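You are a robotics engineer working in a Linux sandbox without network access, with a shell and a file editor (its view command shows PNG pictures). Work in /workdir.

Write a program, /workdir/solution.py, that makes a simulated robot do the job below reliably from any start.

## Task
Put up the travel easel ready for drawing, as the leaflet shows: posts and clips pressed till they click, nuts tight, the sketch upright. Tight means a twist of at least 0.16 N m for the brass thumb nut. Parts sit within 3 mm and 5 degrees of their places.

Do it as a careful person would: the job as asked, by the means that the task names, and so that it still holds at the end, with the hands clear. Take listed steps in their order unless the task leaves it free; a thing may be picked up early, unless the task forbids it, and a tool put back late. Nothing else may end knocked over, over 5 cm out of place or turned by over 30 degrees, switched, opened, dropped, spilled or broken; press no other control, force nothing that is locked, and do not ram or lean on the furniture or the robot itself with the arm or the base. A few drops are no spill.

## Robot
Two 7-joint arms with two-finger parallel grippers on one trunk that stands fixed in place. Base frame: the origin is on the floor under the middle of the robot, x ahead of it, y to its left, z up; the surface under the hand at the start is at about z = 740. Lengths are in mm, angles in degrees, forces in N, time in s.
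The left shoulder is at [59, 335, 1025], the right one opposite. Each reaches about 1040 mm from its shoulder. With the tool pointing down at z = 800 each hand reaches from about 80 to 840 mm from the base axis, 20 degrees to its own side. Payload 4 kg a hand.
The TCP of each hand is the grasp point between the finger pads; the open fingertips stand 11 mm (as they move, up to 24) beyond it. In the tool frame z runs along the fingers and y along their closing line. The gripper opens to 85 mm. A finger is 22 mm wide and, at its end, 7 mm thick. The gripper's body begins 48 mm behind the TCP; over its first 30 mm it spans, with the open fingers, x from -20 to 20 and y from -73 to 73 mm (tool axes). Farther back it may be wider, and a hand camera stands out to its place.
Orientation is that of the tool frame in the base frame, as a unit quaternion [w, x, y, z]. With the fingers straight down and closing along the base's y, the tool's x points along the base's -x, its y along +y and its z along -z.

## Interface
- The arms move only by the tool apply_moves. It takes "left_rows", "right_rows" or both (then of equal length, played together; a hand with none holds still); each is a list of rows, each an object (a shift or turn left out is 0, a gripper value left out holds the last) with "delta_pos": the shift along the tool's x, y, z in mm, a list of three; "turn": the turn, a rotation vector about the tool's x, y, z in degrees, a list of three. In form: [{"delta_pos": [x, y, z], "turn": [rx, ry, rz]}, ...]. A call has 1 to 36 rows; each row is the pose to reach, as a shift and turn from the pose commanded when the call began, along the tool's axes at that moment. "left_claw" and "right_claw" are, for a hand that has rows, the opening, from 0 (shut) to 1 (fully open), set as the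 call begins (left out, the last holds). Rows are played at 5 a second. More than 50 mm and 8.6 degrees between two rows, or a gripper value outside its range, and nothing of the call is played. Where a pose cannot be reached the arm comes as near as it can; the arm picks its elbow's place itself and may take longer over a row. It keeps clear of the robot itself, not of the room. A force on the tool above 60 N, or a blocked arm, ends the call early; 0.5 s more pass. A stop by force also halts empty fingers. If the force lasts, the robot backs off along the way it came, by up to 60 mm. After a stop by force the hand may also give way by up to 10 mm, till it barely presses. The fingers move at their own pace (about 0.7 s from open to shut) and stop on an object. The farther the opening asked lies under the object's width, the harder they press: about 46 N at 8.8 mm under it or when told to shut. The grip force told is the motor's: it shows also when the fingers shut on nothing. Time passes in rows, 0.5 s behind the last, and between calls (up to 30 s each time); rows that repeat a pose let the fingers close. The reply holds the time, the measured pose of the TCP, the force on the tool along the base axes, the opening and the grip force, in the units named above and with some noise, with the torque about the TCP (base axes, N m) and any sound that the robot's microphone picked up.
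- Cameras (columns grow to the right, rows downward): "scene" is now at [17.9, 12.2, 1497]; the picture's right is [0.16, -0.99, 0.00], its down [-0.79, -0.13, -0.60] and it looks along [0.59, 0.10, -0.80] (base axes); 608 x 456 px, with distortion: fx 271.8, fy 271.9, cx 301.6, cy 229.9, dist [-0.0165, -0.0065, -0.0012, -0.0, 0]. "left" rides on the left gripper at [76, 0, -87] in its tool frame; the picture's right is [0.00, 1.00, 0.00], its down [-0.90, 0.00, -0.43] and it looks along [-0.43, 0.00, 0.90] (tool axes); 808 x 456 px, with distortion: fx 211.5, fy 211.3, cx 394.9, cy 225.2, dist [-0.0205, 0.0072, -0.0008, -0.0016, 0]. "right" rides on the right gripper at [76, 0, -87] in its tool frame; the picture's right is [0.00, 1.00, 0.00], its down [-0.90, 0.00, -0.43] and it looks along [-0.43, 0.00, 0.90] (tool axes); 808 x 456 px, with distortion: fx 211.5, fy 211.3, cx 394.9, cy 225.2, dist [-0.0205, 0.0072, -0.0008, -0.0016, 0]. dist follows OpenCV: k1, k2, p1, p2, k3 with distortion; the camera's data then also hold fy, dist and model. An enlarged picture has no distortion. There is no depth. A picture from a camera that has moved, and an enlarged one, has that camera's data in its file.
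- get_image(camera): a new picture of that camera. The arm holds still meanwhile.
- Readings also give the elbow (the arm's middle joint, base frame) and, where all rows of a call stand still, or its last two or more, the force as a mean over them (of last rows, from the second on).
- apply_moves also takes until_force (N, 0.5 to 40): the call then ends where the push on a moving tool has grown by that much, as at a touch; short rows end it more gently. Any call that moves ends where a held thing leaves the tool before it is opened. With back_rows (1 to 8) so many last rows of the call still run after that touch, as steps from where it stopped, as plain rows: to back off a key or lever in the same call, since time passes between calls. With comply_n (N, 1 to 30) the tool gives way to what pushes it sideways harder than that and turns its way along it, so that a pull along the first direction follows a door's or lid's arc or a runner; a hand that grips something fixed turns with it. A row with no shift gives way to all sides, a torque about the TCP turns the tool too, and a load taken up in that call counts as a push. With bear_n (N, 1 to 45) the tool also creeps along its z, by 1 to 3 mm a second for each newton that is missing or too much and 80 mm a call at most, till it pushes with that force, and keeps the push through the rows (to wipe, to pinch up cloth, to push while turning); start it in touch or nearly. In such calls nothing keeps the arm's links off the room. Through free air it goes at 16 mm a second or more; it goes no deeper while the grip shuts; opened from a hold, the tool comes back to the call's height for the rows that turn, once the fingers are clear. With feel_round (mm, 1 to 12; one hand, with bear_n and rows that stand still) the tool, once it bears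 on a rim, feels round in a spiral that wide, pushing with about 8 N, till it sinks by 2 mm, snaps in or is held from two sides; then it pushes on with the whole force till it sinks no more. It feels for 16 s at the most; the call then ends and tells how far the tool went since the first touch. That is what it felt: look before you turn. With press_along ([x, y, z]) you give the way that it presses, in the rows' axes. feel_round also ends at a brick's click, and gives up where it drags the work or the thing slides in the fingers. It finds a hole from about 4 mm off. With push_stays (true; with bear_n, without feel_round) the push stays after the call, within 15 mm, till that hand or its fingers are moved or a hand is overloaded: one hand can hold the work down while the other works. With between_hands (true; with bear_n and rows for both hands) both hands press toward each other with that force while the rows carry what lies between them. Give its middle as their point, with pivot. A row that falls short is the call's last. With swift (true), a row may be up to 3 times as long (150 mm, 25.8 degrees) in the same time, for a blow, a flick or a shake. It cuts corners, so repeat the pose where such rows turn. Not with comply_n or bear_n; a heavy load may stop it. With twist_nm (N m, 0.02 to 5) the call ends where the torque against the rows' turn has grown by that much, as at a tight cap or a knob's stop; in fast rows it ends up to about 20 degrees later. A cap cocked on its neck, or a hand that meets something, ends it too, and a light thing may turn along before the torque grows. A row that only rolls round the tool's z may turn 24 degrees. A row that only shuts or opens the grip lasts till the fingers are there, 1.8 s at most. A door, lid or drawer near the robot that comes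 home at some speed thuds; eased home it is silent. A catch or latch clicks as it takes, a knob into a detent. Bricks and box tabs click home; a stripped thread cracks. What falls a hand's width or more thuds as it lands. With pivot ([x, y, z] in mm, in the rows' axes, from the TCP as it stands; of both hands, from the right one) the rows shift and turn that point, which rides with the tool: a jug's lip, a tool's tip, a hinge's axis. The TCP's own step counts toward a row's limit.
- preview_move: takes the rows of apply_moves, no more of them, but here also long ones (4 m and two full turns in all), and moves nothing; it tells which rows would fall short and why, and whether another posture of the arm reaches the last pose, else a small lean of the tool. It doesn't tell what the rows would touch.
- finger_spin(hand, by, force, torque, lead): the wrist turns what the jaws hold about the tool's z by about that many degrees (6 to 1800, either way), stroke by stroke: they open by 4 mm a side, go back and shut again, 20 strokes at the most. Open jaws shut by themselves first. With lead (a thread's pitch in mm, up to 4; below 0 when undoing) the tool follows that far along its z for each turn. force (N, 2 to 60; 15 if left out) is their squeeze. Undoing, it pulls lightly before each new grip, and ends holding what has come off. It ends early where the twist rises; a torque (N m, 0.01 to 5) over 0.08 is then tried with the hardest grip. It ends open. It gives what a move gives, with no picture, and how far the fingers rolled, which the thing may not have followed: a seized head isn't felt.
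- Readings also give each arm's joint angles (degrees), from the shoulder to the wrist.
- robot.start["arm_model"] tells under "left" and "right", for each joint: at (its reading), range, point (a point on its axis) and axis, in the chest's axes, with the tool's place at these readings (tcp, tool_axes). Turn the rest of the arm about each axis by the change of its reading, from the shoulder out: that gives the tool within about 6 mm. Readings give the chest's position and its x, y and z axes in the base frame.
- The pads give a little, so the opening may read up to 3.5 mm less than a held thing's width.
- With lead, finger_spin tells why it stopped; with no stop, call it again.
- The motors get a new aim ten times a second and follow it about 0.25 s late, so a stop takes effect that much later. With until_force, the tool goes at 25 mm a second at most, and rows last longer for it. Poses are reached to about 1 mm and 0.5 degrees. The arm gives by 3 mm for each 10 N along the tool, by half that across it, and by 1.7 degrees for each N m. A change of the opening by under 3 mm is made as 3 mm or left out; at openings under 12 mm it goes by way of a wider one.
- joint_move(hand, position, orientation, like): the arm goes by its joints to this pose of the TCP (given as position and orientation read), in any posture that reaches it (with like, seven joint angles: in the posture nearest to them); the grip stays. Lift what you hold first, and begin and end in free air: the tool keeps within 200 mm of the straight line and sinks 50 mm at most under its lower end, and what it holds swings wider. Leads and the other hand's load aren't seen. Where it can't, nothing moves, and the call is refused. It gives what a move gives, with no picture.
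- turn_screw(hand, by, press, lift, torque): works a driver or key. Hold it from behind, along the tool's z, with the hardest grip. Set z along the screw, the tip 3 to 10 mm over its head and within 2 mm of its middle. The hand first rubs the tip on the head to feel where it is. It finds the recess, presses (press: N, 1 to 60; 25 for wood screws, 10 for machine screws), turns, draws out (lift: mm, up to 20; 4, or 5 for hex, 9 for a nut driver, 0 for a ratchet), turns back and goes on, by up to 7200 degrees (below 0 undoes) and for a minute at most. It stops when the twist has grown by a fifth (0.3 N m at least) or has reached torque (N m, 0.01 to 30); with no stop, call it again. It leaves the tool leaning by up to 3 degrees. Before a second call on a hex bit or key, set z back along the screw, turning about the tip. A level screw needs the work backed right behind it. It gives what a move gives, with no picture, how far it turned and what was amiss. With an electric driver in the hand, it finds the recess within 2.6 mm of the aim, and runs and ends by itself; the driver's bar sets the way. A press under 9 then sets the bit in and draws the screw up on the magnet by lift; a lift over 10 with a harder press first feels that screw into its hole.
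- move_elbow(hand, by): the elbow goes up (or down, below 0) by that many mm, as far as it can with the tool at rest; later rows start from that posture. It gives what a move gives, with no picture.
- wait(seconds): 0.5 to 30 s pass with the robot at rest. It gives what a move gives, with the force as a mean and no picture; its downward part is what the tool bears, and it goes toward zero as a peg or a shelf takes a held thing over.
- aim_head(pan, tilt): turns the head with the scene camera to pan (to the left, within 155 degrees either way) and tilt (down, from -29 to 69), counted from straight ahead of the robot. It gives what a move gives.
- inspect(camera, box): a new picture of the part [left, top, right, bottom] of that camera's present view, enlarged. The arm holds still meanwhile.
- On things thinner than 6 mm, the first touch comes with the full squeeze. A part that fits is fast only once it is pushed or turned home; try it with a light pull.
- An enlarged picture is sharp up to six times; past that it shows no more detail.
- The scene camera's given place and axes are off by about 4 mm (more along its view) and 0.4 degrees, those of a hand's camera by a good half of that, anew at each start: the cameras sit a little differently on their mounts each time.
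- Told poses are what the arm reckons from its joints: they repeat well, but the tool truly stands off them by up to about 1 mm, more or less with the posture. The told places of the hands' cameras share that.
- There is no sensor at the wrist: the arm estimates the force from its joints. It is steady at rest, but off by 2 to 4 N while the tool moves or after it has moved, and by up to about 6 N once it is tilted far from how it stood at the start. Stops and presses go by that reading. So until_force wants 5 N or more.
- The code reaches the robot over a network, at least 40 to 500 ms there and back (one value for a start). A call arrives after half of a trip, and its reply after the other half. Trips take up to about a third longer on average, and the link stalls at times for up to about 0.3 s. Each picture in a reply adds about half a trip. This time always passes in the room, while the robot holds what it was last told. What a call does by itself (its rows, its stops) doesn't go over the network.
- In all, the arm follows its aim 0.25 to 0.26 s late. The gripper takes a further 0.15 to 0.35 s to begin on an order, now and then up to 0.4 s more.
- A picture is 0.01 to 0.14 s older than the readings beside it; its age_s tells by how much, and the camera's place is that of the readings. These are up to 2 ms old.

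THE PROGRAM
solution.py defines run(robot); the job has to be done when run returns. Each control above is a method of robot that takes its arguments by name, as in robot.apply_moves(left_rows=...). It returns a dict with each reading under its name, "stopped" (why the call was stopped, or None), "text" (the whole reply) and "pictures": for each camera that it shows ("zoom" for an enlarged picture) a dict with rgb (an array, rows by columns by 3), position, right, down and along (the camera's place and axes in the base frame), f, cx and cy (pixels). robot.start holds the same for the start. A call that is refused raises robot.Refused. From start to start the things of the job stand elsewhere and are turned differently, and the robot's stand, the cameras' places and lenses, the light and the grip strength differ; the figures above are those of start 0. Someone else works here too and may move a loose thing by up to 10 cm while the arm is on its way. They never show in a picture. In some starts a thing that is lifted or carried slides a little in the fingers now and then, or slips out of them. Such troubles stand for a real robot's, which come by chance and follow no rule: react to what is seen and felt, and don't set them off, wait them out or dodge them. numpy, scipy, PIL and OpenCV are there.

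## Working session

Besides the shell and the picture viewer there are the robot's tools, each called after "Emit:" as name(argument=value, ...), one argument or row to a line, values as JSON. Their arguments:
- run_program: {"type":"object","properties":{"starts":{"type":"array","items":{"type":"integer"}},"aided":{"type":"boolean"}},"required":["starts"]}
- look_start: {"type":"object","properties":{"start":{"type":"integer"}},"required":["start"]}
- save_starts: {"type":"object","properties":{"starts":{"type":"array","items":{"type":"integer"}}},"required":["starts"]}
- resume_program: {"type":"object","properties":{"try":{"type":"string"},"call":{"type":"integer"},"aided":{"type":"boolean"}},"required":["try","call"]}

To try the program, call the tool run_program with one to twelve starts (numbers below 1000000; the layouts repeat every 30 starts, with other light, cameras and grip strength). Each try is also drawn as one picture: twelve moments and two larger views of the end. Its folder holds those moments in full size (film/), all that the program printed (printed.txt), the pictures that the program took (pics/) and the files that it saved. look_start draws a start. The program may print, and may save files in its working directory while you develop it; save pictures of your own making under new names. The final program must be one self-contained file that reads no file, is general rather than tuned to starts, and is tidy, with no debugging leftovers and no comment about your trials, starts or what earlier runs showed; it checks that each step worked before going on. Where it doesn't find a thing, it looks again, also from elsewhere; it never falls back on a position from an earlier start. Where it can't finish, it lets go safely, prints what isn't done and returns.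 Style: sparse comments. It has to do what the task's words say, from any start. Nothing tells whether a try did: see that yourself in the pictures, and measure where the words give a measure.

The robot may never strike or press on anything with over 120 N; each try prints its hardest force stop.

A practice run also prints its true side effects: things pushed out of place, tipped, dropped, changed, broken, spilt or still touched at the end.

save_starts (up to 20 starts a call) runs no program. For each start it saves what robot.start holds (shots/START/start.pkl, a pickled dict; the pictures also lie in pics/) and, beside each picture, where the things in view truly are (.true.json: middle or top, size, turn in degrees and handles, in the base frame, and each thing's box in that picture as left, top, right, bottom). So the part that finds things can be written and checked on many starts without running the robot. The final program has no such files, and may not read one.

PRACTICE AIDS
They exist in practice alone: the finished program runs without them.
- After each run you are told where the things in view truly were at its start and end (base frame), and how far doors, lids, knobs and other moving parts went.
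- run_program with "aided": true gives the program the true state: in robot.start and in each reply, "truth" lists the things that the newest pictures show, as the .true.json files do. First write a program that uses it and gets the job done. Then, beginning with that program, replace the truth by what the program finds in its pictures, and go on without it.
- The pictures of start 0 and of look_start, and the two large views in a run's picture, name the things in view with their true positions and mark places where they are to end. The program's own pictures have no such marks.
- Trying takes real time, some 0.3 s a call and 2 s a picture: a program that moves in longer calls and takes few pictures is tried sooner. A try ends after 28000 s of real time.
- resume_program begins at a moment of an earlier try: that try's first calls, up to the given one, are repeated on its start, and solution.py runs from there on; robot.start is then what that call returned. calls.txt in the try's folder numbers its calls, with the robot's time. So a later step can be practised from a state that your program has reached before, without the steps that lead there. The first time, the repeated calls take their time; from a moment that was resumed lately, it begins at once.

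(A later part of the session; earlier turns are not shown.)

```bash
cd /workdir/dev; cat a_geom.py b_models.py
```

```text
"""Puts up the travel easel as its leaflet shows.

Every part is known as a small solid model. A part is found by its colour and outline, and its
pose is then fitted to the edges in enlarged hand-camera pictures: before it is gripped, in the
hand next to its seat, and once more after it was let go. Lengths are in mm, angles in degrees.
"""
import collections
import contextlib
import functools
import itertools
import re

import cv2
import numpy as np
from scipy.optimize import least_squares
from scipy.spatial import ConvexHull, cKDTree
from scipy.spatial.transform import Rotation

X, Y, Z = np.eye(3)
TABLE = 740.0


class Trouble(Exception):
    """A step did not work and may be tried again."""


# ---------------------------------------------------------------- poses (4 x 4 matrices)

def unit(v):
    v = np.asarray(v, float)
    return v / (np.linalg.norm(v, axis=-1, keepdims=True) + 1e-12)


def pose(place=(0, 0, 0), rotvec=(0, 0, 0)):
    T = np.eye(4)
    T[:3, :3] = Rotation.from_rotvec(rotvec, degrees=True).as_matrix()
    T[:3, 3] = place
    return T


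def shift(x=0.0, y=0.0, z=0.0):
    T = np.eye(4)
    T[:3, 3] = x, y, z
    return T


def turn(axis, angle):
    return pose(rotvec=np.multiply(axis, angle))


def frame(place, y, z):
    T = shift(*place)
    T[:3, 2] = unit(z)
    T[:3, 0] = unit(np.cross(y, z))
    T[:3, 1] = np.cross(T[:3, 2], T[:3, 0])
    return T


def inv(T):
    return np.linalg.inv(T)


def carry(T, points):
    return np.asarray(points, float) @ T[:3, :3].T + T[:3, 3]


def moved(T, by):
    return shift(*by) @ T


def rotvec(T):
    return Rotation.from_matrix(T[:3, :3]).as_rotvec(degrees=True)


def apart(A, B):
    """Distance and angle between two poses."""
    return np.linalg.norm(A[:3, 3] - B[:3, 3]), np.linalg.norm(rotvec(inv(A) @ B))


def angle(a, b):
    return np.degrees(np.arccos(np.clip(np.sum(unit(a) * unit(b), -1), -1, 1)))


def heading(v):
    return np.degrees(np.arctan2(v[1], v[0]))


def swing(a, b):
    """The shortest turn from direction a to direction b, as a rotation vector."""
    return unit(np.cross(a, b)) * angle(a, b)


def blend(A, B, step, turn_step=8.0, laps=0):
    """Poses from A (left out) to B; laps adds whole turns about the z axis."""
    tip = swing(A[:3, 2], B[:3, 2])
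    roll = rotvec(inv(pose(rotvec=tip) @ A) @ B)[2] + 360 * laps
    way = B[:3, 3] - A[:3, 3]
    n = int(max(np.linalg.norm(way) / step, np.hypot(np.linalg.norm(tip), roll) / turn_step)) + 1
    poses = []
    for t in np.arange(1, n + 1) / n:
        T = pose(rotvec=tip * t) @ A @ turn(Z, roll * t)
        T[:3, 3] = A[:3, 3] + way * t
        poses.append(T)
    return poses


# ---------------------------------------------------------------- solid models

def box(x, y, z):
    return np.array(list(itertools.product(x, y, z)), float)


def square(half, z):
    return box((-half, half), (-half, half), (z,))


def oblong(x, y, z):
    return np.array([[x[0], y[0], z], [x[1], y[0], z], [x[1], y[1], z], [x[0], y[1], z]], float)


def circle(radius, z, at=(0, 0), n=20):
    a = (np.arange(n) + 0.5) * 2 * np.pi / n
    return np.c_[at[0] + radius * np.cos(a), at[1] + radius * np.sin(a), np.full(n, z)]


def lathe(*rings, at=(0, 0), n=20):
    return np.vstack([circle(radius, z, at, n) for radius, z in rings])


def prism(outline, x):
    """An outline in y and z, drawn out along x."""
    return np.array([(u, y, z) for u in x for y, z in outline], float)


class Shape:
    """Convex solids, each with a tint, and the rims of holes (outline, outward normal) in them."""

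    def __init__(self, solids, rims=(), step=1.2):
        self.solids = [np.asarray(corners, float) for corners, _ in solids]
        self.tints = [tint for _, tint in solids]
        self.corners = np.vstack(self.solids)
        self.size = np.ptp(self.corners, axis=0)
        self.middle = self.corners.min(0) + self.size / 2
        self.radius = np.linalg.norm(self.corners - self.middle, axis=1).max()
        self.hulls = [ConvexHull(corners) for corners in self.solids]
        self.faces = [h.equations[np.unique(h.equations.round(3) + 0.0, axis=0, return_index=True)[1]]
                      for h in self.hulls]
        self.planes = np.vstack(self.faces)
        self.first = np.cumsum([0] + [len(f) for f in self.faces[:-1]])
        self.rims, self.step = rims, step

    @staticmethod
    def union(members):
        solids = [(carry(T, corners), tint) for shape, T in members
                  for corners, tint in zip(shape.solids, shape.tints)]
        rims = [(carry(T, outline), T[:3, :3] @ normal) for shape, T in members for outline, normal in shape.rims]
        return Shape(solids, rims, 1.5)

    def depth(self, points):
        """How far outside the shape the points lie, at least; below 0 they are inside."""
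        return np.min([(faces[:, :3] @ points.T + faces[:, 3:]).max(0) for faces in self.faces], 0)

    def hides(self, eye, points, swell=-0.15):
        a = points @ self.planes[:, :3].T + self.planes[:, 3] - swell
        b = self.planes[:, :3] @ eye + self.planes[:, 3] - swell
        t = a / np.where(a == b, 1e-9, a - b)
        enter = np.where(a > 0, np.where(b < 0, t, 9), 0)
        leave = np.where(b > 0, np.where(a < 0, t, -9), 1)
        return (np.maximum.reduceat(enter, self.first, axis=1)
                < np.minimum.reduceat(leave, self.first, axis=1)).any(1)

    def edges(self):
        """Rows of point, direction, the normals of the two faces, and the solid (-1: a rim)."""
        lines = []
        for k, hull in enumerate(self.hulls):
            normals = hull.equations[:, :3]
            for i, neighbours in enumerate(hull.neighbors):
                for c, j in enumerate(neighbours):
                    if j > i and normals[i] @ normals[j] < 0.9999:
                        a, b = hull.points[np.delete(hull.simplices[i], c)]
                        lines.append((a, b, normals[i], normals[j], k))
        for outline, normal in self.rims:
            for a, b in zip(outline, np.roll(outline, 1, 0)):
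                lines.append((a, b, normal, unit(outline.mean(0) - (a + b) / 2), -1))
        rows = []
        for a, b, n1, n2, k in lines:
            n = max(1, round(np.linalg.norm(b - a) / self.step))
            rows += [[*(a + (b - a) * t), *unit(b - a), *n1, *n2, k] for t in (np.arange(n) + 0.5) / n]
        rows = np.array(rows)
        across = unit(rows[:, 6:9] - rows[:, 9:12]) * 0.5
        buried = np.minimum(self.depth(rows[:, :3] + across), self.depth(rows[:, :3] - across)) < -0.02
        return rows[~buried | (rows[:, 12] < 0)]

    @functools.cache
    def skin(self, spacing):
        """Rows of point, normal and solid, spread over the outer surface."""
        rows = []
        for k, hull in enumerate(self.hulls):
            for triangle, plane in zip(hull.points[hull.simplices], hull.equations):
                apex = np.argmin(np.linalg.norm(np.roll(triangle, 1, 0) - np.roll(triangle, 2, 0), axis=1))
                a, b, c = np.roll(triangle, -apex, 0)
                for t in np.linspace(0, 1, int(np.linalg.norm(b - a) / spacing * 1.5) + 2):
                    line = np.linspace(a + t * (b - a), a + t * (c - a),
                                       int(t * np.linalg.norm(c - b) / spacing * 1.5) + 2)
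                    rows.append(np.c_[line, np.tile([*plane[:3], k], (len(line), 1))])
        rows = np.vstack(rows)
        rows = rows[self.depth(rows[:, :3] + 0.1 * rows[:, 3:6]) > 0]
        cell = np.c_[np.round(rows[:, :3] / spacing), np.round(rows[:, 3:6])] + 0.0
        return rows[np.unique(cell, axis=0, return_index=True)[1]]

    def rests(self):
        """The poses in which the shape can lie on a level top, with its middle over the origin."""
        centre = np.average([(s.min(0) + s.max(0)) / 2 for s in self.solids], 0,
                            [h.volume for h in self.hulls])
        hull, rests = ConvexHull(self.corners), []
        for plane in sorted(hull.equations, key=lambda plane: -np.abs(plane[:3]).max().round(4)):
            if any(angle(-T[2, :3], plane[:3]) < 20 for T in rests):
                continue
            T = pose(rotvec=swing(plane[:3], -Z) if plane[2] < 0.9999 else 180 * X)
            points = carry(T, self.corners)
            foot = points[points[:, 2] < points[:, 2].min() + 0.05, :2]
            rim = ConvexHull(foot, qhull_options='QJ').equations
            weight = carry(T, centre)
            if -(rim[:, :2] @ weight[:2] + rim[:, 2]).max() > 0.03 * (weight[2] - points[:, 2].min()):
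                rests.append(moved(T, -np.r_[carry(T, self.middle)[:2], points[:, 2].min()]))
        return rests


def gap(shape, T, cloud):
    """The least distance, up to 40 mm, from a shape at T to a cloud of points."""
    points = T[:3, :3].T @ cloud.T - (T[:3, 3] @ T[:3, :3])[:, None]
    near = (np.abs(points - shape.middle[:, None]) < shape.size[:, None] / 2 + 40).all(0)
    return shape.depth(points[:, near].T).min(initial=40)


def headroom(shape, T):
    """How far the shape's lowest corner stands over the table."""
    return (T[..., 2, :3] @ shape.corners.T).min(-1) + T[..., 2, 3] - TABLE


# ---------------------------------------------------------------- the parts
# The easel's frame lies on the table between the four sockets: x to the right, y to the back.

SLOPE = 25.0
DECK = 22.0
POST_X, POST_Y = 115.0, 68.0
SHORT_RISE = 30.0
TALL_RISE = SHORT_RISE + 2 * POST_Y * np.tan(np.radians(SLOPE))
COLLAR = 30.0
RAMP = shift(z=DECK + (SHORT_RISE + TALL_RISE) / 2) @ turn(X, SLOPE)
STUD_Y, ARM_THICK, LEDGE_THICK = -67.3, 15.6, 18.0
FACE = RAMP @ shift(0, STUD_Y + 20, ARM_THICK)
NOTCH_X, NOTCH_Y = 65.0, 150.0


def post_shape(rise, collar):
    top = shift(z=rise) @ turn(X, SLOPE)
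    lean = np.tan(np.radians(SLOPE))
    neck = [(x, y, rise + y * lean - 2.4) for x in (-10, 10) for y in (-10, 10)]
    crown = carry(top, box((-8.5, 8.5), (-9.5, 9.5), (0,)))
    solids = [(np.vstack([square(10, 0), neck, crown]), 'wood'),
              (np.vstack([square(7, 0), square(7, -13.4), square(5, -16.1)]), 'wood'),
              (carry(top, lathe((4.04, 0), (4.04, 8.5), (2.3, 10.2), n=16)), 'pale')]
    if collar:
        solids.append((box((-13, 13), (-10, 10), (0, COLLAR)), 'wood'))
    return Shape(solids, step=0.8)


def base_shape():
    solids = [(box((x - 13, x + 13), (-90, 90), (3, DECK)), 'wood') for x in (-POST_X, POST_X)]
    solids += [(box((-102, 102), (y - 8.8, y + 8.8), (7, 17)), 'wood') for y in (-72, 72)]
    solids += [(box((x - 1, x + 1), (-70, 70), (0, 3)), None) for x in (-POST_X, POST_X)]
    solids.append((box((128, 200), (-90, 16), (3, DECK)), 'wood'))
    rims = [oblong((x - 7.3, x + 7.3), (y - 7.3, y + 7.3), DECK)
            for x in (-POST_X, POST_X) for y in (-POST_Y, POST_Y)]
    rims += [oblong((169.4, 184.6), (-35.6, 5.6), DECK), circle(15.3, DECK, (177, -66))]
    return Shape(solids, [(rim, Z) for rim in rims], step=1.5)


def rail_shape():
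    rims = [(oblong((x - 10.7, x + 10.7), (-10.7, 10.7), z), side * Z)
            for x in (-POST_X, POST_X) for z, side in ((0, -1), (12, 1))]
    return Shape([(box((-133, 133), (-17, 17), (0, 12)), 'wood')], rims)


def arm_shape():
    solids = [(box((-10, 10), (-91, 97), (0, ARM_THICK)), 'wood'),
              (lathe((3, ARM_THICK), (3, 43.2), (2.3, 44), at=(0, STUD_Y), n=12), 'brass')]
    return Shape(solids, [(circle(4.6, 0, (0, y)), -Z) for y in (-75, 75)])


def ledge_shape():
    solids = [(box((-140, 140), (-22, 20), (0, LEDGE_THICK)), 'wood'),
              (box((-98, 98), (-22, -17), (LEDGE_THICK, 25)), 'wood')]
    return Shape(solids, [(circle(3.8, z, (x, 0)), side * Z)
                          for x in (-POST_X, POST_X) for z, side in ((0, -1), (LEDGE_THICK, 1))])


def board_shape():
    solids = [(box((-140, 140), (0, NOTCH_Y), (0, 6)), 'pale')]
    for low, high in (((-140, -85.5), (-140, -89)), ((-44.5, 44.5), (-41, 41)), ((85.5, 140), (89, 140))):
        solids.append((np.vstack([box(low, (NOTCH_Y,), (0, 6)), box(high, (157,), (0, 6))]), 'pale'))
    solids += [(box((x - 5, x + 5), (27, 116), (-8, 0)), 'wood') for x in (-98.5, 98.5)]
    return Shape(solids, step=2.0)


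def clip_shape():
    solids = [(box((-20, 20), (0, 1.6), (-9.5, 9.5)), 'black')]
    for side in (-1, 1):
        wall = [(0, 7.9), (0, 9.5), (-19.2, 7.9), (-19.2, 9.5)]
        flare = [(-19.2, 7.9), (-19.2, 9.5), (-24.8, 10.5), (-24.8, 12.1)]
        solids += [(prism(np.multiply(part, (1, side)), (-20, 20)), 'black') for part in (wall, flare)]
    return Shape(solids, step=0.8)


def pencil_shape():
    along = turn(Y, 90)
    return Shape([(carry(along, lathe((4, -86), (4, 68), n=6)), 'green'),
                  (carry(along, lathe((3.5, 68), (1, 82), n=12)), 'pale'),
                  (carry(along, lathe((1, 82), (0.3, 86), n=6)), None)])


def holder_shape():
    rims = [(oblong((x - 7.6, x + 7.6), (-7.6, 7.6), 20), Z) for x in (-72, -24, 24, 72)]
    return Shape([(box((-96, 96), (-22, 22), (0, 20)), 'pale')], rims, step=1.5)


SHAPES = {
    'base': base_shape(),
    'tall post': post_shape(TALL_RISE, True),
    'short post': post_shape(SHORT_RISE, False),
    'rail': rail_shape(),
    'arm': arm_shape(),
    'ledge': ledge_shape(),
    'nut': Shape([(lathe((7.5, 3), (11.9, 5), (11.9, 13)), 'brass'), (lathe((7.5, 0), (7.5, 3)), 'brass')],
                 [(circle(3.3, 0), -Z), (circle(3.3, 13), Z)], step=0.8),
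    'board': board_shape(),
    'pad': Shape([(box((-105, 105), (0, 148), (0, 9)), 'white')], step=2.0),
    'clip': clip_shape(),
    'bottle': Shape([(lathe((13, 0), (14.5, 2), (14.5, 7)), 'black'), (lathe((14.5, 7), (14.5, 31)), None),
                     (lathe((14.5, 31), (14.5, 38), (12, 43), (8, 45.7)), 'sepia'),
                     (lathe((10.1, 45.7), (10.1, 58), (5, 60)), 'white'),
                     (lathe((5, 60), (3, 72), n=12), 'white')], step=1.0),
    'eraser': Shape([(np.vstack([box((-7, 7), (-19, 19), (1, 25)), box((-6, 6), (-20, 20), (1, 25)),
                                box((-6, 6), (-19, 19), (0, 26))]), 'blue')], step=0.8),
    'pencil': pencil_shape(),
    'holder': holder_shape(),
    'cradle': Shape([(box((x - 5, x + 5), y, z), 'pale') for x in (-45, 45)
                     for y, z in (((-15, 15), (0, 12)), ((-8, -5), (12, 19)), ((5, 8), (12, 19)))]
                    + [(box((-40, 40), (-10, 10), (0, 3)), 'pale')]),
    'rack': Shape([(box((-75, 75), (-76, 16), (0, 6)), None)]
                  + [(box((-75, 75), (y - 3, y + 3), (6, 28)), 'pale') for y in (-65, -46, -11, 5)], step=3),
    'leaflet': Shape([(carry(turn(X, 60), box((-210, 210), (0, 300), (0, 3))), 'white'),
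                      (box((-209, 209), (4, 180), (0, 3)), None),
                      (prism([(8, 3), (172, 3), (140, 235)], (-128, 128)), None)], step=4),
}
UPRIGHT = turn(X, 90)
RIDERS = {
    'rack': [('board', shift(z=6) @ UPRIGHT), ('pad', shift(0, -51, 6) @ UPRIGHT)],
    'holder': [('tall post', shift(x, 0, 20)) for x in (-24, 24)],
    'cradle': [('pencil', shift(4, 0, 15.7))],
}


MOUNT = frame((75.6, 0, -86), (-0.9027, 0, -0.4303), (-0.4303, 0, 0.9027))


def fingertip(width):
    """How far the fingertips stand beyond the TCP at this opening."""
    return np.sqrt(57.13 ** 2 - (min(width, 85) / 2 - 4.93) ** 2) - 32.4


def open_pads():
    """The edges of the open finger pads that the hand's camera sees free of the linkage."""
    tip = fingertip(85)
    arc = [(6 + 5 * np.cos(a), tip - 5 + 5 * np.sin(a)) for a in np.radians([0, 22.5, 45, 67.5, 90])]
    outline = [(x * side, z) for x, z in [(11, tip - 30), *arc] for side in (-1, 1)]
    pads = Shape([([(x, side * y, z) for x, z in outline for y in (42.7, 49.3)], 'black')
                  for side in (-1, 1)], step=0.5)
    x, _, z = pads.edges[:, :3].T
    pads.edges = pads.edges[(z > tip - 9) | (x < -10.9) & (z > tip - 29)]
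    return pads


@functools.cache
def gripper(width, cameras=True):
    """The gripper at an opening, with the wrist and what stands out from it, in the tool's frame."""
    tip, gap = fingertip(width), width / 2
    arc = [(6 + 5 * np.cos(a), tip - 5 + 5 * np.sin(a)) for a in np.radians([0, 45, 90])]
    pad = [(x * side, y, z) for x, z in [(11, tip - 38), *arc] for side in (-1, 1) for y in (gap, gap + 6.6)]
    finger = prism([(gap + 6, tip - 5), (gap + 10, tip - 10), (gap + 15, tip - 32), (gap + 6, tip - 38)], (-8, 8))
    knuckle = prism([(gap + 6, tip - 38), (gap + 15, tip - 30), (gap + 30, tip - 47), (gap + 31, tip - 55),
                     (62 + width / 14, -66 - width / 4), (30, -95)], (-14, 14))
    link = prism([(gap + 3, tip - 42), (gap + 13, tip - 42), (20, -80), (6, -72)], (-20, 20))
    solids = [np.multiply(part, (1, side, 1)) for part in (pad, finger, knuckle, link) for side in (-1, 1)]
    solids.append(np.vstack([box((-22, 22), (-38, 38), (-56,)), lathe((45, -100), (47, -360), n=8)]))
    if cameras:
        solids += [box((-60, -30), (-22, 22), (-128, -82)), box((40, 95), (-17, 17), (-118, -80)),
                   box((0, 84), (-47, 47), (-165, -130))]
    return Shape([(solid, 'black') for solid in solids])


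# ---------------------------------------------------------------- how the parts are held

SPARE = 10.0


def yaws(count):
    return [turn(Z, 360 * k / count) for k in range(count)]


def grips(points, spans, bites, leans=60, toward=-Z, rolls=(np.eye(4),), skews=(), makeshift=False):
    """Rows for Grips. spans: closing line and width; bites: how far the fingertips go past the point."""
    rows = []
    for point, (line, width), lean, bite, side, roll, skew in itertools.product(
            points, spans, range(-leans, leans + 1, 15), bites, (1, -1), rolls, (0, *skews)):
        T = roll @ frame(point, side * line, carry(turn(line, lean), toward)) @ turn(X, skew)
        cost = 0.15 * (bites[0] - bite) + 0.02 * np.linalg.norm(np.subtract(point, points[0])) + 0.25 * abs(skew)
        rows.append((T @ shift(z=bite - fingertip(width)), width, abs(lean), makeshift or skew != 0, cost + 2 * makeshift))
    return rows


class Grips:
    """Tool poses in a part's frame, each with the width between the pads and a cost.

    A makeshift grip only serves to fetch a part that lies awkwardly and to set it down elsewhere.
    """

    def __init__(self, shape, groups):
        rows = [(T, width, *rest) for T, width, *rest in itertools.chain(*groups)
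                if gap(gripper(round(width + SPARE)), T, shape.skin(4)[:, :3]) > 2.5]
        self.poses, self.widths, self.leans, self.makeshift, self.costs = map(np.array, zip(*rows))


def flips(kind):
    middle = shift(*SHAPES[kind].middle)
    return [np.eye(4)] + [middle @ turn(axis, 180) @ inv(middle) for axis in (X, Y, Z)]


def round_spans(width):
    return [(T[:3, 0], width) for T in yaws(12)[:6]]


PENCIL_ROLLS = [turn(X, roll) for roll in (0, -30, 30, -60, 60, -15, 15)]
GRIPS = {kind: Grips(SHAPES[kind], groups) for kind, *groups in [
    ('tall post', grips([(0, 0, 64)], [(X, 20), (Y, 20)], (11, 6, 3), 135, skews=(-15, 15)),
     grips([(0, 0, 45), (0, 0, 82)], [(X, 20), (Y, 20)], (3,), 135, makeshift=True),
     grips([(0, 0, 12)], [(X, 26), (Y, 20)], (3,), 135, makeshift=True)),
    ('short post', grips([(0, 0, 15)], [(X, 20), (Y, 20)], (9, 6, 3), 135, skews=(-15, 15))),
    ('rail', grips([(x, 0, 6) for x in (0, -28, 28, -56, 56, -84, 84)], [(Y, 34)], (4.3, 2.6, 0.5), 45)),
    ('arm', grips([(0, y, 7.5) for y in (0, -25, 25, 50)], [(X, 20)], (5.5, 4, 2, 0), 45, skews=(-12, 12)),
     grips([(0, STUD_Y, 33)], [(Y, 6)], (3.5,), 90, makeshift=True),
     *(grips([(0, y, 7.8) for y in (0, -35, 45)], [(Z, ARM_THICK)], (2,), 30, way, makeshift=True) for way in (X, -X))),
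    ('ledge', grips([(x, -1, 9) for x in (0, -36, 36, -72, 72)], [(Y, 42)], (7, 5, 3), 45)),
    ('nut', grips([(0, 0, 8)], round_spans(23.6), (5.5, 2.5, 0.5), 45),
     grips([(0, 0, 5), (0, 0, 8)], [(Y, 23.6)], (3, 0.5), 120, Z, makeshift=True)),
    ('board', grips([(0, 135, 3)], [(Z, 6)], (4,), 45, -Y)),
    ('pad', grips([(0, 126, 4.5)], [(Z, 9)], (4,), 45, -Y)),
    ('clip', grips([(0, 2.5, z) for z in (-8, 8)], [(X, 40)], (7.5,), 90, -Y, skews=(-12, 12)),
     grips([(0, -14, z) for z in (-4, 4)], [(X, 40)], (7.5, 4), 90, Y, makeshift=True),
     grips([(x, -8, 0) for x in (-12, 12)], [(Z, 19)], (6, 2), 180, -Y, makeshift=True)),
    ('eraser', grips([(0, 0, 21)], [(X, 14), (Y, 40)], (5, 3, 0), 45),
     grips([(0, 0, 17)], [(X, 14), (Y, 40)], (3, 1), 135, makeshift=True),
     grips([(0, 0, 13)], [(Z, 26)], (3,), 135, X, makeshift=True)),
    ('bottle', grips([(0, 0, 32)], round_spans(29), (7, 3)),
     grips([(0, 0, 26)], [(Y, 29)], (7, 3), 120, Z, makeshift=True)),
    ('pencil', grips([(x, 0, 0) for x in (0, -20, 20, -42, 42, -64, 60)], [(Y, 7)], (4.5, 2.2), 30, rolls=PENCIL_ROLLS)),
]}
# Turns that suit a part's seat as well, that leave its shape as it is, and that leave it much alike from afar.
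SAME = {'rail': yaws(2), 'nut': yaws(12), 'bottle': yaws(12), 'eraser': yaws(2),
        'clip': [np.eye(4), turn(Y, 180)], 'pencil': PENCIL_ROLLS}
TWINS = dict(SAME, rail=flips('rail'), eraser=flips('eraser'), pencil=[turn(X, 60 * k) for k in range(6)])
ALIKE = {'tall post': yaws(4), 'short post': yaws(4) + [turn(X, 180) @ T for T in yaws(4)],
         'arm': yaws(2), 'ledge': yaws(2), 'pencil': yaws(2), 'cradle': yaws(2),
         'clip': [turn(X, 90 * k) for k in range(4)]}
```

```bash
cd /workdir/dev; cat c_vision.py d_search.py
```

```text
# ---------------------------------------------------------------- seeing

def ramp(x, low, high):
    return np.clip((x - low) / (high - low), 0, 1)


class View:
    """An enlarged picture, with its camera's pose and the colour of the table top in it."""

    def __init__(self, picture, place, grey):
        self.place, self.f = place, picture['f']
        self.centre = np.array([picture['cx'], picture['cy']])
        self.size = np.array(picture['rgb'].shape[1::-1])
        self.image = cv2.GaussianBlur(picture['rgb'].astype(np.float32), (0, 0), 0.8) / np.float32(grey)
        self.blockers = []

    def project(self, points):
        c = (points - self.place[:3, 3]) @ self.place[:3, :3]
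        depth = np.maximum(c[..., 2], 1)
        return self.centre + self.f * c[..., :2] / depth[..., None], depth

    def inside(self, uv, rim=3):
        return ((uv > rim) & (uv < self.size - 1 - rim)).all(-1)

    def rays(self, uv):
        return np.c_[(uv - self.centre) / self.f, np.ones(len(uv))] @ self.place[:3, :3].T

    @staticmethod
    def read(image, uv):
        flat = np.float32(uv).reshape(-1, 2)
        grid = np.resize(flat, (len(flat) // 1000 + 1, 1000, 2))
        values = cv2.remap(image, grid, None, cv2.INTER_LINEAR, borderMode=cv2.BORDER_REPLICATE)
        return values.reshape(-1, *image.shape[2:])[:len(flat)].reshape(*uv.shape[:-1], *image.shape[2:])

    def tints(self):
        """For each tint, how much every pixel looks like it."""
        r, g, b = np.moveaxis(np.log(self.image + 0.04), 2, 0)
        red, yellow = r - g, g - b
        light = self.image.mean(2)
        warm = ramp(red + yellow, 0.12, 0.26) * ramp(light, 0.1, 0.2)
        ruddy = red - 0.68 * yellow
        plain = ramp(np.abs(red) + np.abs(yellow), 0.3, 0.18)
        bare = plain * ramp(light, 0.6, 0.75) * ramp(light, 1.6, 1.4)
        ground = (cv2.blur(bare * light, (201, 201)) + 0.02) / (cv2.blur(bare, (201, 201)) + 0.02)
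        black = ramp(self.image.max(2) / ground, 0.62, 0.46)
        return {
            'wood': warm * ramp(ruddy, -0.05, 0.02),
            'pale': warm * ramp(ruddy, 0.08, 0.01) * ramp(yellow, 0.95, 0.7),
            'brass': ramp(yellow - 1.3 * np.abs(red), 0.2, 0.4) * ramp(yellow + 0.2 * ramp(light, 1.1, 1.4), 0.45, 0.65),
            'blue': ramp(-red - yellow, 0.25, 0.45) * ramp(-yellow, 0.05, 0.15),
            'green': ramp(-red, 0.15, 0.3) * ramp(yellow, -0.05, 0.05),
            'black': black,
            'sepia': ramp(light / ground, 0.7, 0.5) * ramp(red, 0.12, 0.3),
            'white': plain * ramp(light, 0.6, 1.5),
            'clutter': 1 - plain * (1 - black) * ramp(light, 1.5, 1.3),
        }

    def grain(self):
        """The edges in the picture, as vectors of up to unit length at twice their angle."""
        scale = 8 * (self.image.mean(2, keepdims=True) + 0.35)
        u, v = (cv2.Sobel(self.image, -1, *order) / scale for order in ((1, 0), (0, 1)))
        u, v = (1.6 * change - 0.6 * change.mean(2, keepdims=True) for change in (u, v))
        return np.dstack([(u * u - v * v).sum(2), (2 * u * v).sum(2)]) / ((u * u + v * v).sum(2, keepdims=True) + 1e-3)

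    def seen(self, points, things):
        """Which points lie in the picture and behind none of the things (shape, pose, swell)."""
        free = self.inside(self.project(points)[0])
        eye = self.place[:3, 3]
        rays = unit(points - eye)
        for shape, T, swell in [*things, *self.blockers]:
            to = carry(T, shape.middle) - eye
            near = free & (to @ to - (rays @ to) ** 2 < (shape.radius + 5) ** 2)
            if near.any():
                back = inv(T)
                free[near] = ~shape.hides(carry(back, eye), carry(back, points[near]), swell)
        return free


def camera_pose(picture):
    return frame(picture['position'], picture['down'], picture['along'])


def table_grey(picture):
    """The commonest colour on the table top."""
    view = View(picture, camera_pose(picture), (1, 1, 1))
    uv = view.project(box(range(320, 800, 16), range(-450, 500, 16), (TABLE,)))[0]
    colours = view.read(view.image, uv[view.inside(uv)]) + 1
    logs = np.log(colours)
    traits = np.c_[np.diff(logs) / 0.05, logs[:, 1] / 0.2]
    likeness = np.exp(-((traits[:, None] - traits) ** 2).sum(2))
    alike = colours[likeness[likeness.sum(1).argmax()] > 0.1]
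    return alike.mean(0) * np.percentile(alike[:, 1], 70) / alike[:, 1].mean()


def stitch(pictures):
    """One picture from enlarged ones that a camera took from the same place."""
    f = pictures[0]['f']
    spans = np.array([[(np.array(corner) - (p['cx'], p['cy'])) * f / p['f']
                       for corner in ((0, 0), p['rgb'].shape[1::-1])] for p in pictures])
    low, high = spans.min((0, 1)), spans.max((0, 1))
    rgb = np.zeros((*(high - low).astype(int)[::-1], 3), np.uint8)
    for p, span in zip(pictures, spans):
        cv2.warpAffine(p['rgb'], np.c_[np.eye(2) * f / p['f'], span[0] - low], rgb.shape[1::-1], rgb,
                       borderMode=cv2.BORDER_TRANSPARENT)
    return dict(pictures[0], rgb=rgb, cx=-low[0], cy=-low[1])


def visible_edges(view, shape, T, others):
    """Rows of shape.edges that the view shows, which are outline, their inward side and their spacing."""
    rows = shape.edges
    to_eye = unit(carry(inv(T), view.place[:3, 3]) - rows[:, :3])
    first, second = (to_eye * rows[:, 6:9]).sum(1), (to_eye * rows[:, 9:12]).sum(1)
    rim = rows[:, 12] < 0
    outline = ~rim & (first * second < 0)
    crease = ~rim & (np.minimum(first, second) > 0.12) & ((rows[:, 6:9] * rows[:, 9:12]).sum(1) < 0.5)
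    keep = np.flatnonzero(outline | crease | rim & (first > 0.15))
    keep = keep[view.inside(view.project(carry(T, rows[keep, :3]))[0])]
    thinning = max((len(keep) + 1) / 700, 1)
    length = np.cumsum(np.linalg.norm(np.cross(to_eye[keep], rows[keep, 3:6]), axis=1)) / thinning
    keep = keep[np.diff(np.floor(length), prepend=-1) > 0]
    keep = keep[view.seen(carry(T, rows[keep, :3]), [(shape, T, -0.15), *others])]
    inward = np.where((first < second)[:, None], -rows[:, 6:9], -rows[:, 9:12])
    return rows[keep], outline[keep], inward[keep], shape.step * thinning


def find_edges(view, shape, T, others, reach):
    """Looks across each visible edge for its trace in the picture, up to reach mm away.

    Gives the points, the planes through the camera in which they are seen, their weights,
    the size of a pixel there, whether they are outline, and their spacing.
    """
    rows, outline, inward, spacing = visible_edges(view, shape, T, others)
    if len(rows) < 4:
        return np.zeros((0, 3)), np.zeros((0, 4)), *np.zeros((3, 0)), 0
    points = carry(T, rows[:, :3])
    uv, depth = view.project(points)
    along = unit(view.project(points + rows[:, 3:6] @ T[:3, :3].T)[0] - uv)
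    across = along[:, ::-1] * [1, -1]
    across[((view.project(points + inward @ T[:3, :3].T)[0] - uv) * across).sum(1) > 0] *= -1
    span = np.clip(reach * view.f / depth, 3.0, 45)
    k = np.arange(-int(span.max()) - 3, int(span.max()) + 4)
    line = uv[:, None] + k[:, None] * across[:, None]
    colour = sum(view.read(view.image, line + side * along[:, None]) for side in (-1.5, 0, 1.5)) / 3
    change = np.gradient(colour, axis=1)
    light = change.mean(2, keepdims=True)
    contrast = np.sqrt(light[..., 0] ** 2 + 2.5 * ((change - light) ** 2).sum(2))
    strength = contrast / (colour.mean(2) + 0.35)
    own = np.zeros_like(contrast)
    for solid in np.unique(rows[outline, 12]).astype(int):
        if shape.tints[solid]:
            mine = outline & (rows[:, 12] == solid)
            own[mine] = view.read(view.tints[shape.tints[solid]], line[mine])
    leaving = np.clip(np.roll(own, 3, 1) - np.roll(own, -3, 1), 0, 1)
    peak = (contrast >= np.roll(contrast, 1, 1)) & (contrast > np.roll(contrast, -1, 1))
    peak &= (strength > 0.012) & (np.abs(k) <= span[:, None])
    merit = peak * np.sqrt(np.minimum(strength, 0.08)) * (1 + 2.5 * leaving) * np.exp(-(k / span[:, None]) ** 2)
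    n, best = np.arange(len(rows)), merit.argmax(1).clip(1, len(k) - 2)
    before, at, after = (contrast[n, best + d] for d in (-1, 0, 1))
    offset = k[best] + np.clip(0.5 * (before - after) / np.minimum(before - 2 * at + after, -1e-9), -0.5, 0.5)
    trace = uv + offset[:, None] * across
    normal = unit(np.cross(view.rays(trace), view.rays(trace + across[:, ::-1] * [1, -1])))
    weight = (merit.max(1) > 0) * np.where(outline | (rows[:, 12] < 0), 1.0, 0.35)
    return rows[:, :3], np.c_[normal, -normal @ view.place[:3, 3]], weight, depth / view.f, outline, spacing


def sweep(view, shape, T, others, spans, axes, count=3):
    """The poses round T at which the view's edges run most like the shape's; spans as a fit's give."""
    rows = visible_edges(view, shape, T, others)[0]
    if len(rows) < 8:
        return []
    rows = rows[::len(rows) // 160 + 1]
    points = carry(T, rows[:, :3])
    uv, depth = view.project(points)
    u, v = unit(view.project(points + rows[:, 3:6] @ T[:3, :3].T)[0] - uv).T
    points = carry(inv(axes), points)
    steps = np.repeat([1.5, np.degrees(1.5 / np.linalg.norm(points - points.mean(0), axis=1).max())], 3)
    counts = np.minimum(np.round(np.divide(spans, steps)), [14, 14, 14, 6, 6, 6]).astype(int)
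    cells = np.array(list(itertools.product(*(range(-n, n + 1) for n in counts))))
    changes = cells * np.divide(spans, np.maximum(counts, 1))
    turns = Rotation.from_rotvec(changes[:, 3:], degrees=True).as_matrix()
    placed = carry(axes, points @ turns.transpose(0, 2, 1) + changes[:, None, :3])
    grain = cv2.GaussianBlur(view.grain, (0, 0), max(0.8 * view.f / np.median(depth), 0.8))
    runs = np.c_[v * v - u * u, -2 * u * v]
    scores = np.maximum((view.read(grain, view.project(placed)[0]) * runs).sum(2), 0)
    scores, poses = np.sqrt(scores + 0.02) @ (np.maximum(runs @ runs.T, 0) ** 2).sum(1) ** -0.5, []
    for _ in range(count):
        best = scores.argmax()
        poses.append(axes @ pose(changes[best, :3], changes[best, 3:]) @ inv(axes) @ T)
        scores[np.abs(cells - cells[best])[:, :3].max(1) < 3] = 0
    return poses


class Fit:
    """A pose fitted to edges.

    Support is the share of them that was found where it should be. Evidence is their length,
    less half of those that were missed: it tells between quite different poses of one part.
    """

    def __init__(self, shape, T, view, others=(), give=(5, 5, 5, 5, 5, 5), axes=None, reach=3.0):
        """give: how far the pose may shift along and turn about the axes (a pose; else the room's).

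        A seventh unknown lets the outline swell or shrink a little, as blur makes it do.
        """
        axes = shift(*carry(T, shape.middle)) if axes is None else axes
        others = [(s, at, 0.6) for s, at in others]
        start, change = T, np.zeros(7)
        self.support = self.evidence = 0.0
        for search in (reach, reach * 0.7, max(reach * 0.4, 1.5), 1.2, 0.9):
            points, planes, weight, pixel, outline, spacing = find_edges(view, shape, T, others, search)
            if np.count_nonzero(weight) < 8:
                break
            normals = planes[:, :3] @ axes[:3, :3]
            for _ in range(5):
                placed = carry(T, points)
                miss = (placed * planes[:, :3]).sum(1) + planes[:, 3] + change[6] * outline
                scale = np.hypot(search * 0.3, pixel * 0.7)
                trust = weight / (1 + (miss / scale) ** 2) ** 2 / (0.25 ** 2 + pixel ** 2) * min(40 / weight.sum(), 1)
                J = np.c_[normals, np.radians(np.cross(carry(inv(axes), placed), normals)), outline]
                prior = np.diag(1 / np.square([*give, 0.12]))
                change -= np.linalg.solve(J.T * trust @ J + prior, J.T @ (trust * miss) + prior @ change)
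                T = axes @ pose(change[:3], change[3:6]) @ inv(axes) @ start
            close = (weight > 0) & (np.abs(miss) < np.hypot(0.4, 1.2 * pixel))
            counts = np.where(weight == 0.35, 0.35, 1)
            facing = counts[:, None] * (planes[:, :3] @ T[:3, :3]) ** 4
            weakest = ((close @ facing + 1) / (facing.sum(0) + 1)).min()
            self.support = 0.6 * (close @ counts) / counts.sum() + 0.4 * weakest
            self.evidence = spacing * (1.5 * close - 0.5).sum()
        self.pose, self.change = T, change[:6]
        self.tint = tint_match(shape, T, view, others)
        self.score = self.support * self.tint
        self.good = self.tint > 0.12 and self.support > (0.55 if self.tint > 0.3 else 0.85)


def tint_match(shape, T, view, others):
    """The share of the shape's visible surface that has its tint."""
    rows = shape.skin(max(2.0, round(shape.radius / 25)))
    points = carry(T, rows[:, :3])
    facing = np.flatnonzero((unit(view.place[:3, 3] - points) * (rows[:, 3:6] @ T[:3, :3].T)).sum(1) > 0.3)
    facing = facing[::len(facing) // 400 + 1]
    facing = facing[view.seen(points[facing], [(shape, T, -0.15), *others])]
    hits = [view.read(view.tints[shape.tints[solid]], view.project(points[facing[rows[facing, 6] == solid]])[0])
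            for solid in np.unique(rows[facing, 6]).astype(int) if shape.tints[solid]]
    return float(np.concatenate(hits).mean()) if hits else 0.0


def paint(canvas, outlines, value=1):
    for points in outlines:
        hull = cv2.convexHull(np.float32(np.clip(points, -1e4, 1e4)))
        cv2.fillConvexPoly(canvas, np.int32(hull * 8), value, shift=3)


def unexplained(view, things, piled):
    """The view's tints, less what the known things cover; where things may be piled, less only their own."""
    covers = collections.defaultdict(lambda: np.zeros(view.image.shape[:2], np.uint8))
    for k, (shape, T, *_) in enumerate([*things, *view.blockers]):
        for solid, tint in zip(shape.solids, shape.tints):
            uv, depth = view.project(carry(T, solid))
            if depth.min() > 5:
                paint(covers[tint if piled and k < len(things) else None], [uv])
                paint(covers['clutter'], [uv])
    return {name: tint * (1 - cv2.dilate(covers[name] | covers[None], np.ones((3, 3))))
            for name, tint in view.tints.items()}


class Search:
    """Slides and turns the outline of a shape, lying as in rest, over the tints of a view."""

    def __init__(self, view, tints, shape, rest):
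        self.view, self.tints, self.shape, self.rest = view, tints, shape, rest
        self.names = sorted(set(shape.tints) - {None})
        self.foreign = 'white' if self.names == ['white'] else 'clutter'
        corners = carry(rest, shape.corners)
        self.height, self.width = np.ptp(corners[:, 2]), np.hypot(*corners[:, :2].T).max()
        self.level = TABLE + corners[:, 2].min() + self.height / 2

    def stencil(self, T, origin, pixel, half):
        """Weights on the level through origin: for each tint inside the outline, for clutter round it."""
        eye = self.view.place[:3, 3]
        rays = [carry(T, solid) - eye for solid in self.shape.solids]
        labels = np.zeros((2 * half + 1, 2 * half + 1), np.uint8)
        for k in np.argsort([-np.linalg.norm(r.sum(0)) / len(r) for r in rays]):
            shadow = eye + rays[k] * (origin[2] - eye[2]) / rays[k][:, 2:] - origin
            tint = self.shape.tints[k]
            paint(labels, [shadow[:, :2] / pixel + half], self.names.index(tint) + 1 if tint else 9)
        layers = [np.float32(labels == k + 1) for k in range(len(self.names))]
        area = max(sum(layer.sum() for layer in layers), 1)
        ring = np.float32(cv2.dilate(labels, np.ones((5, 5))) > 0) - (labels > 0)
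        return [layer / area for layer in layers] + [ring * -0.7 / max(ring.sum(), 1)]

    def scan(self, x, y, cell, pixel, yaws):
        """The peaks (score, x, y, yaw) within cell pixels of a spot."""
        origin, eye = np.array([x, y, self.level]), self.view.place[:3, 3]
        slant = min(np.hypot(*(origin - eye)[:2]) / (eye[2] - self.level), 2)
        half = int((self.width * 1.15 + self.height * slant / 1.6) / pixel) + 3
        steps = np.arange(-cell - half, cell + half + 1) * pixel
        uv = np.float32(self.view.project(origin + np.dstack(np.meshgrid(steps, steps, 0)))[0])
        maps = [cv2.remap(self.tints[name], uv, None, cv2.INTER_LINEAR) for name in self.names + [self.foreign]]
        best, best_yaw = np.zeros((2, 2 * cell + 1, 2 * cell + 1))
        for yaw in yaws:
            weights = self.stencil(pose((x, y, TABLE), Z * yaw) @ self.rest, origin, pixel, half)
            if any(w.sum() > 0.15 and m.sum() < 0.25 * np.count_nonzero(w) for m, w in zip(maps, weights)):
                break
            score = sum(cv2.matchTemplate(m, w, cv2.TM_CCORR) for m, w in zip(maps, weights))
            best_yaw[score > best] = yaw
            best = np.maximum(best, score)
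        return [(best[r, c], x + (c - cell) * pixel, y + (r - cell) * pixel, best_yaw[r, c])
                for r, c in np.argwhere((best > 0.1) & (best == cv2.dilate(best, np.ones((7, 7)))))]

    def best(self, area, headings=(0, 360), count=8):
        """The likeliest poses, with their scores, in an area given by its x and y limits."""
        pixel = np.clip(self.shape.radius / 20, 2.2, 10)
        cell = int(np.clip(9000 / self.height, 16 * pixel + 70, 300) / pixel / 2)
        yaw_step = 120 * pixel / self.width
        yaws = np.arange(*headings, yaw_step)
        spots = itertools.product(*(np.arange(low, high, 2 * cell * pixel) + cell * pixel for low, high in area))
        peaks = sorted((peak for x, y in spots for peak in self.scan(x, y, cell, pixel, yaws)), reverse=True)
        found = []
        for _, x, y, yaw in peaks[:count + 2]:
            finer = self.scan(x, y, 9, pixel / 2.5, yaw + np.linspace(-1, 1, 9) * yaw_step)
            found += sorted(finer)[-1:]
        return [(score, pose((x, y, TABLE), Z * yaw) @ self.rest) for score, x, y, yaw in sorted(found)[::-1][:count]]
```

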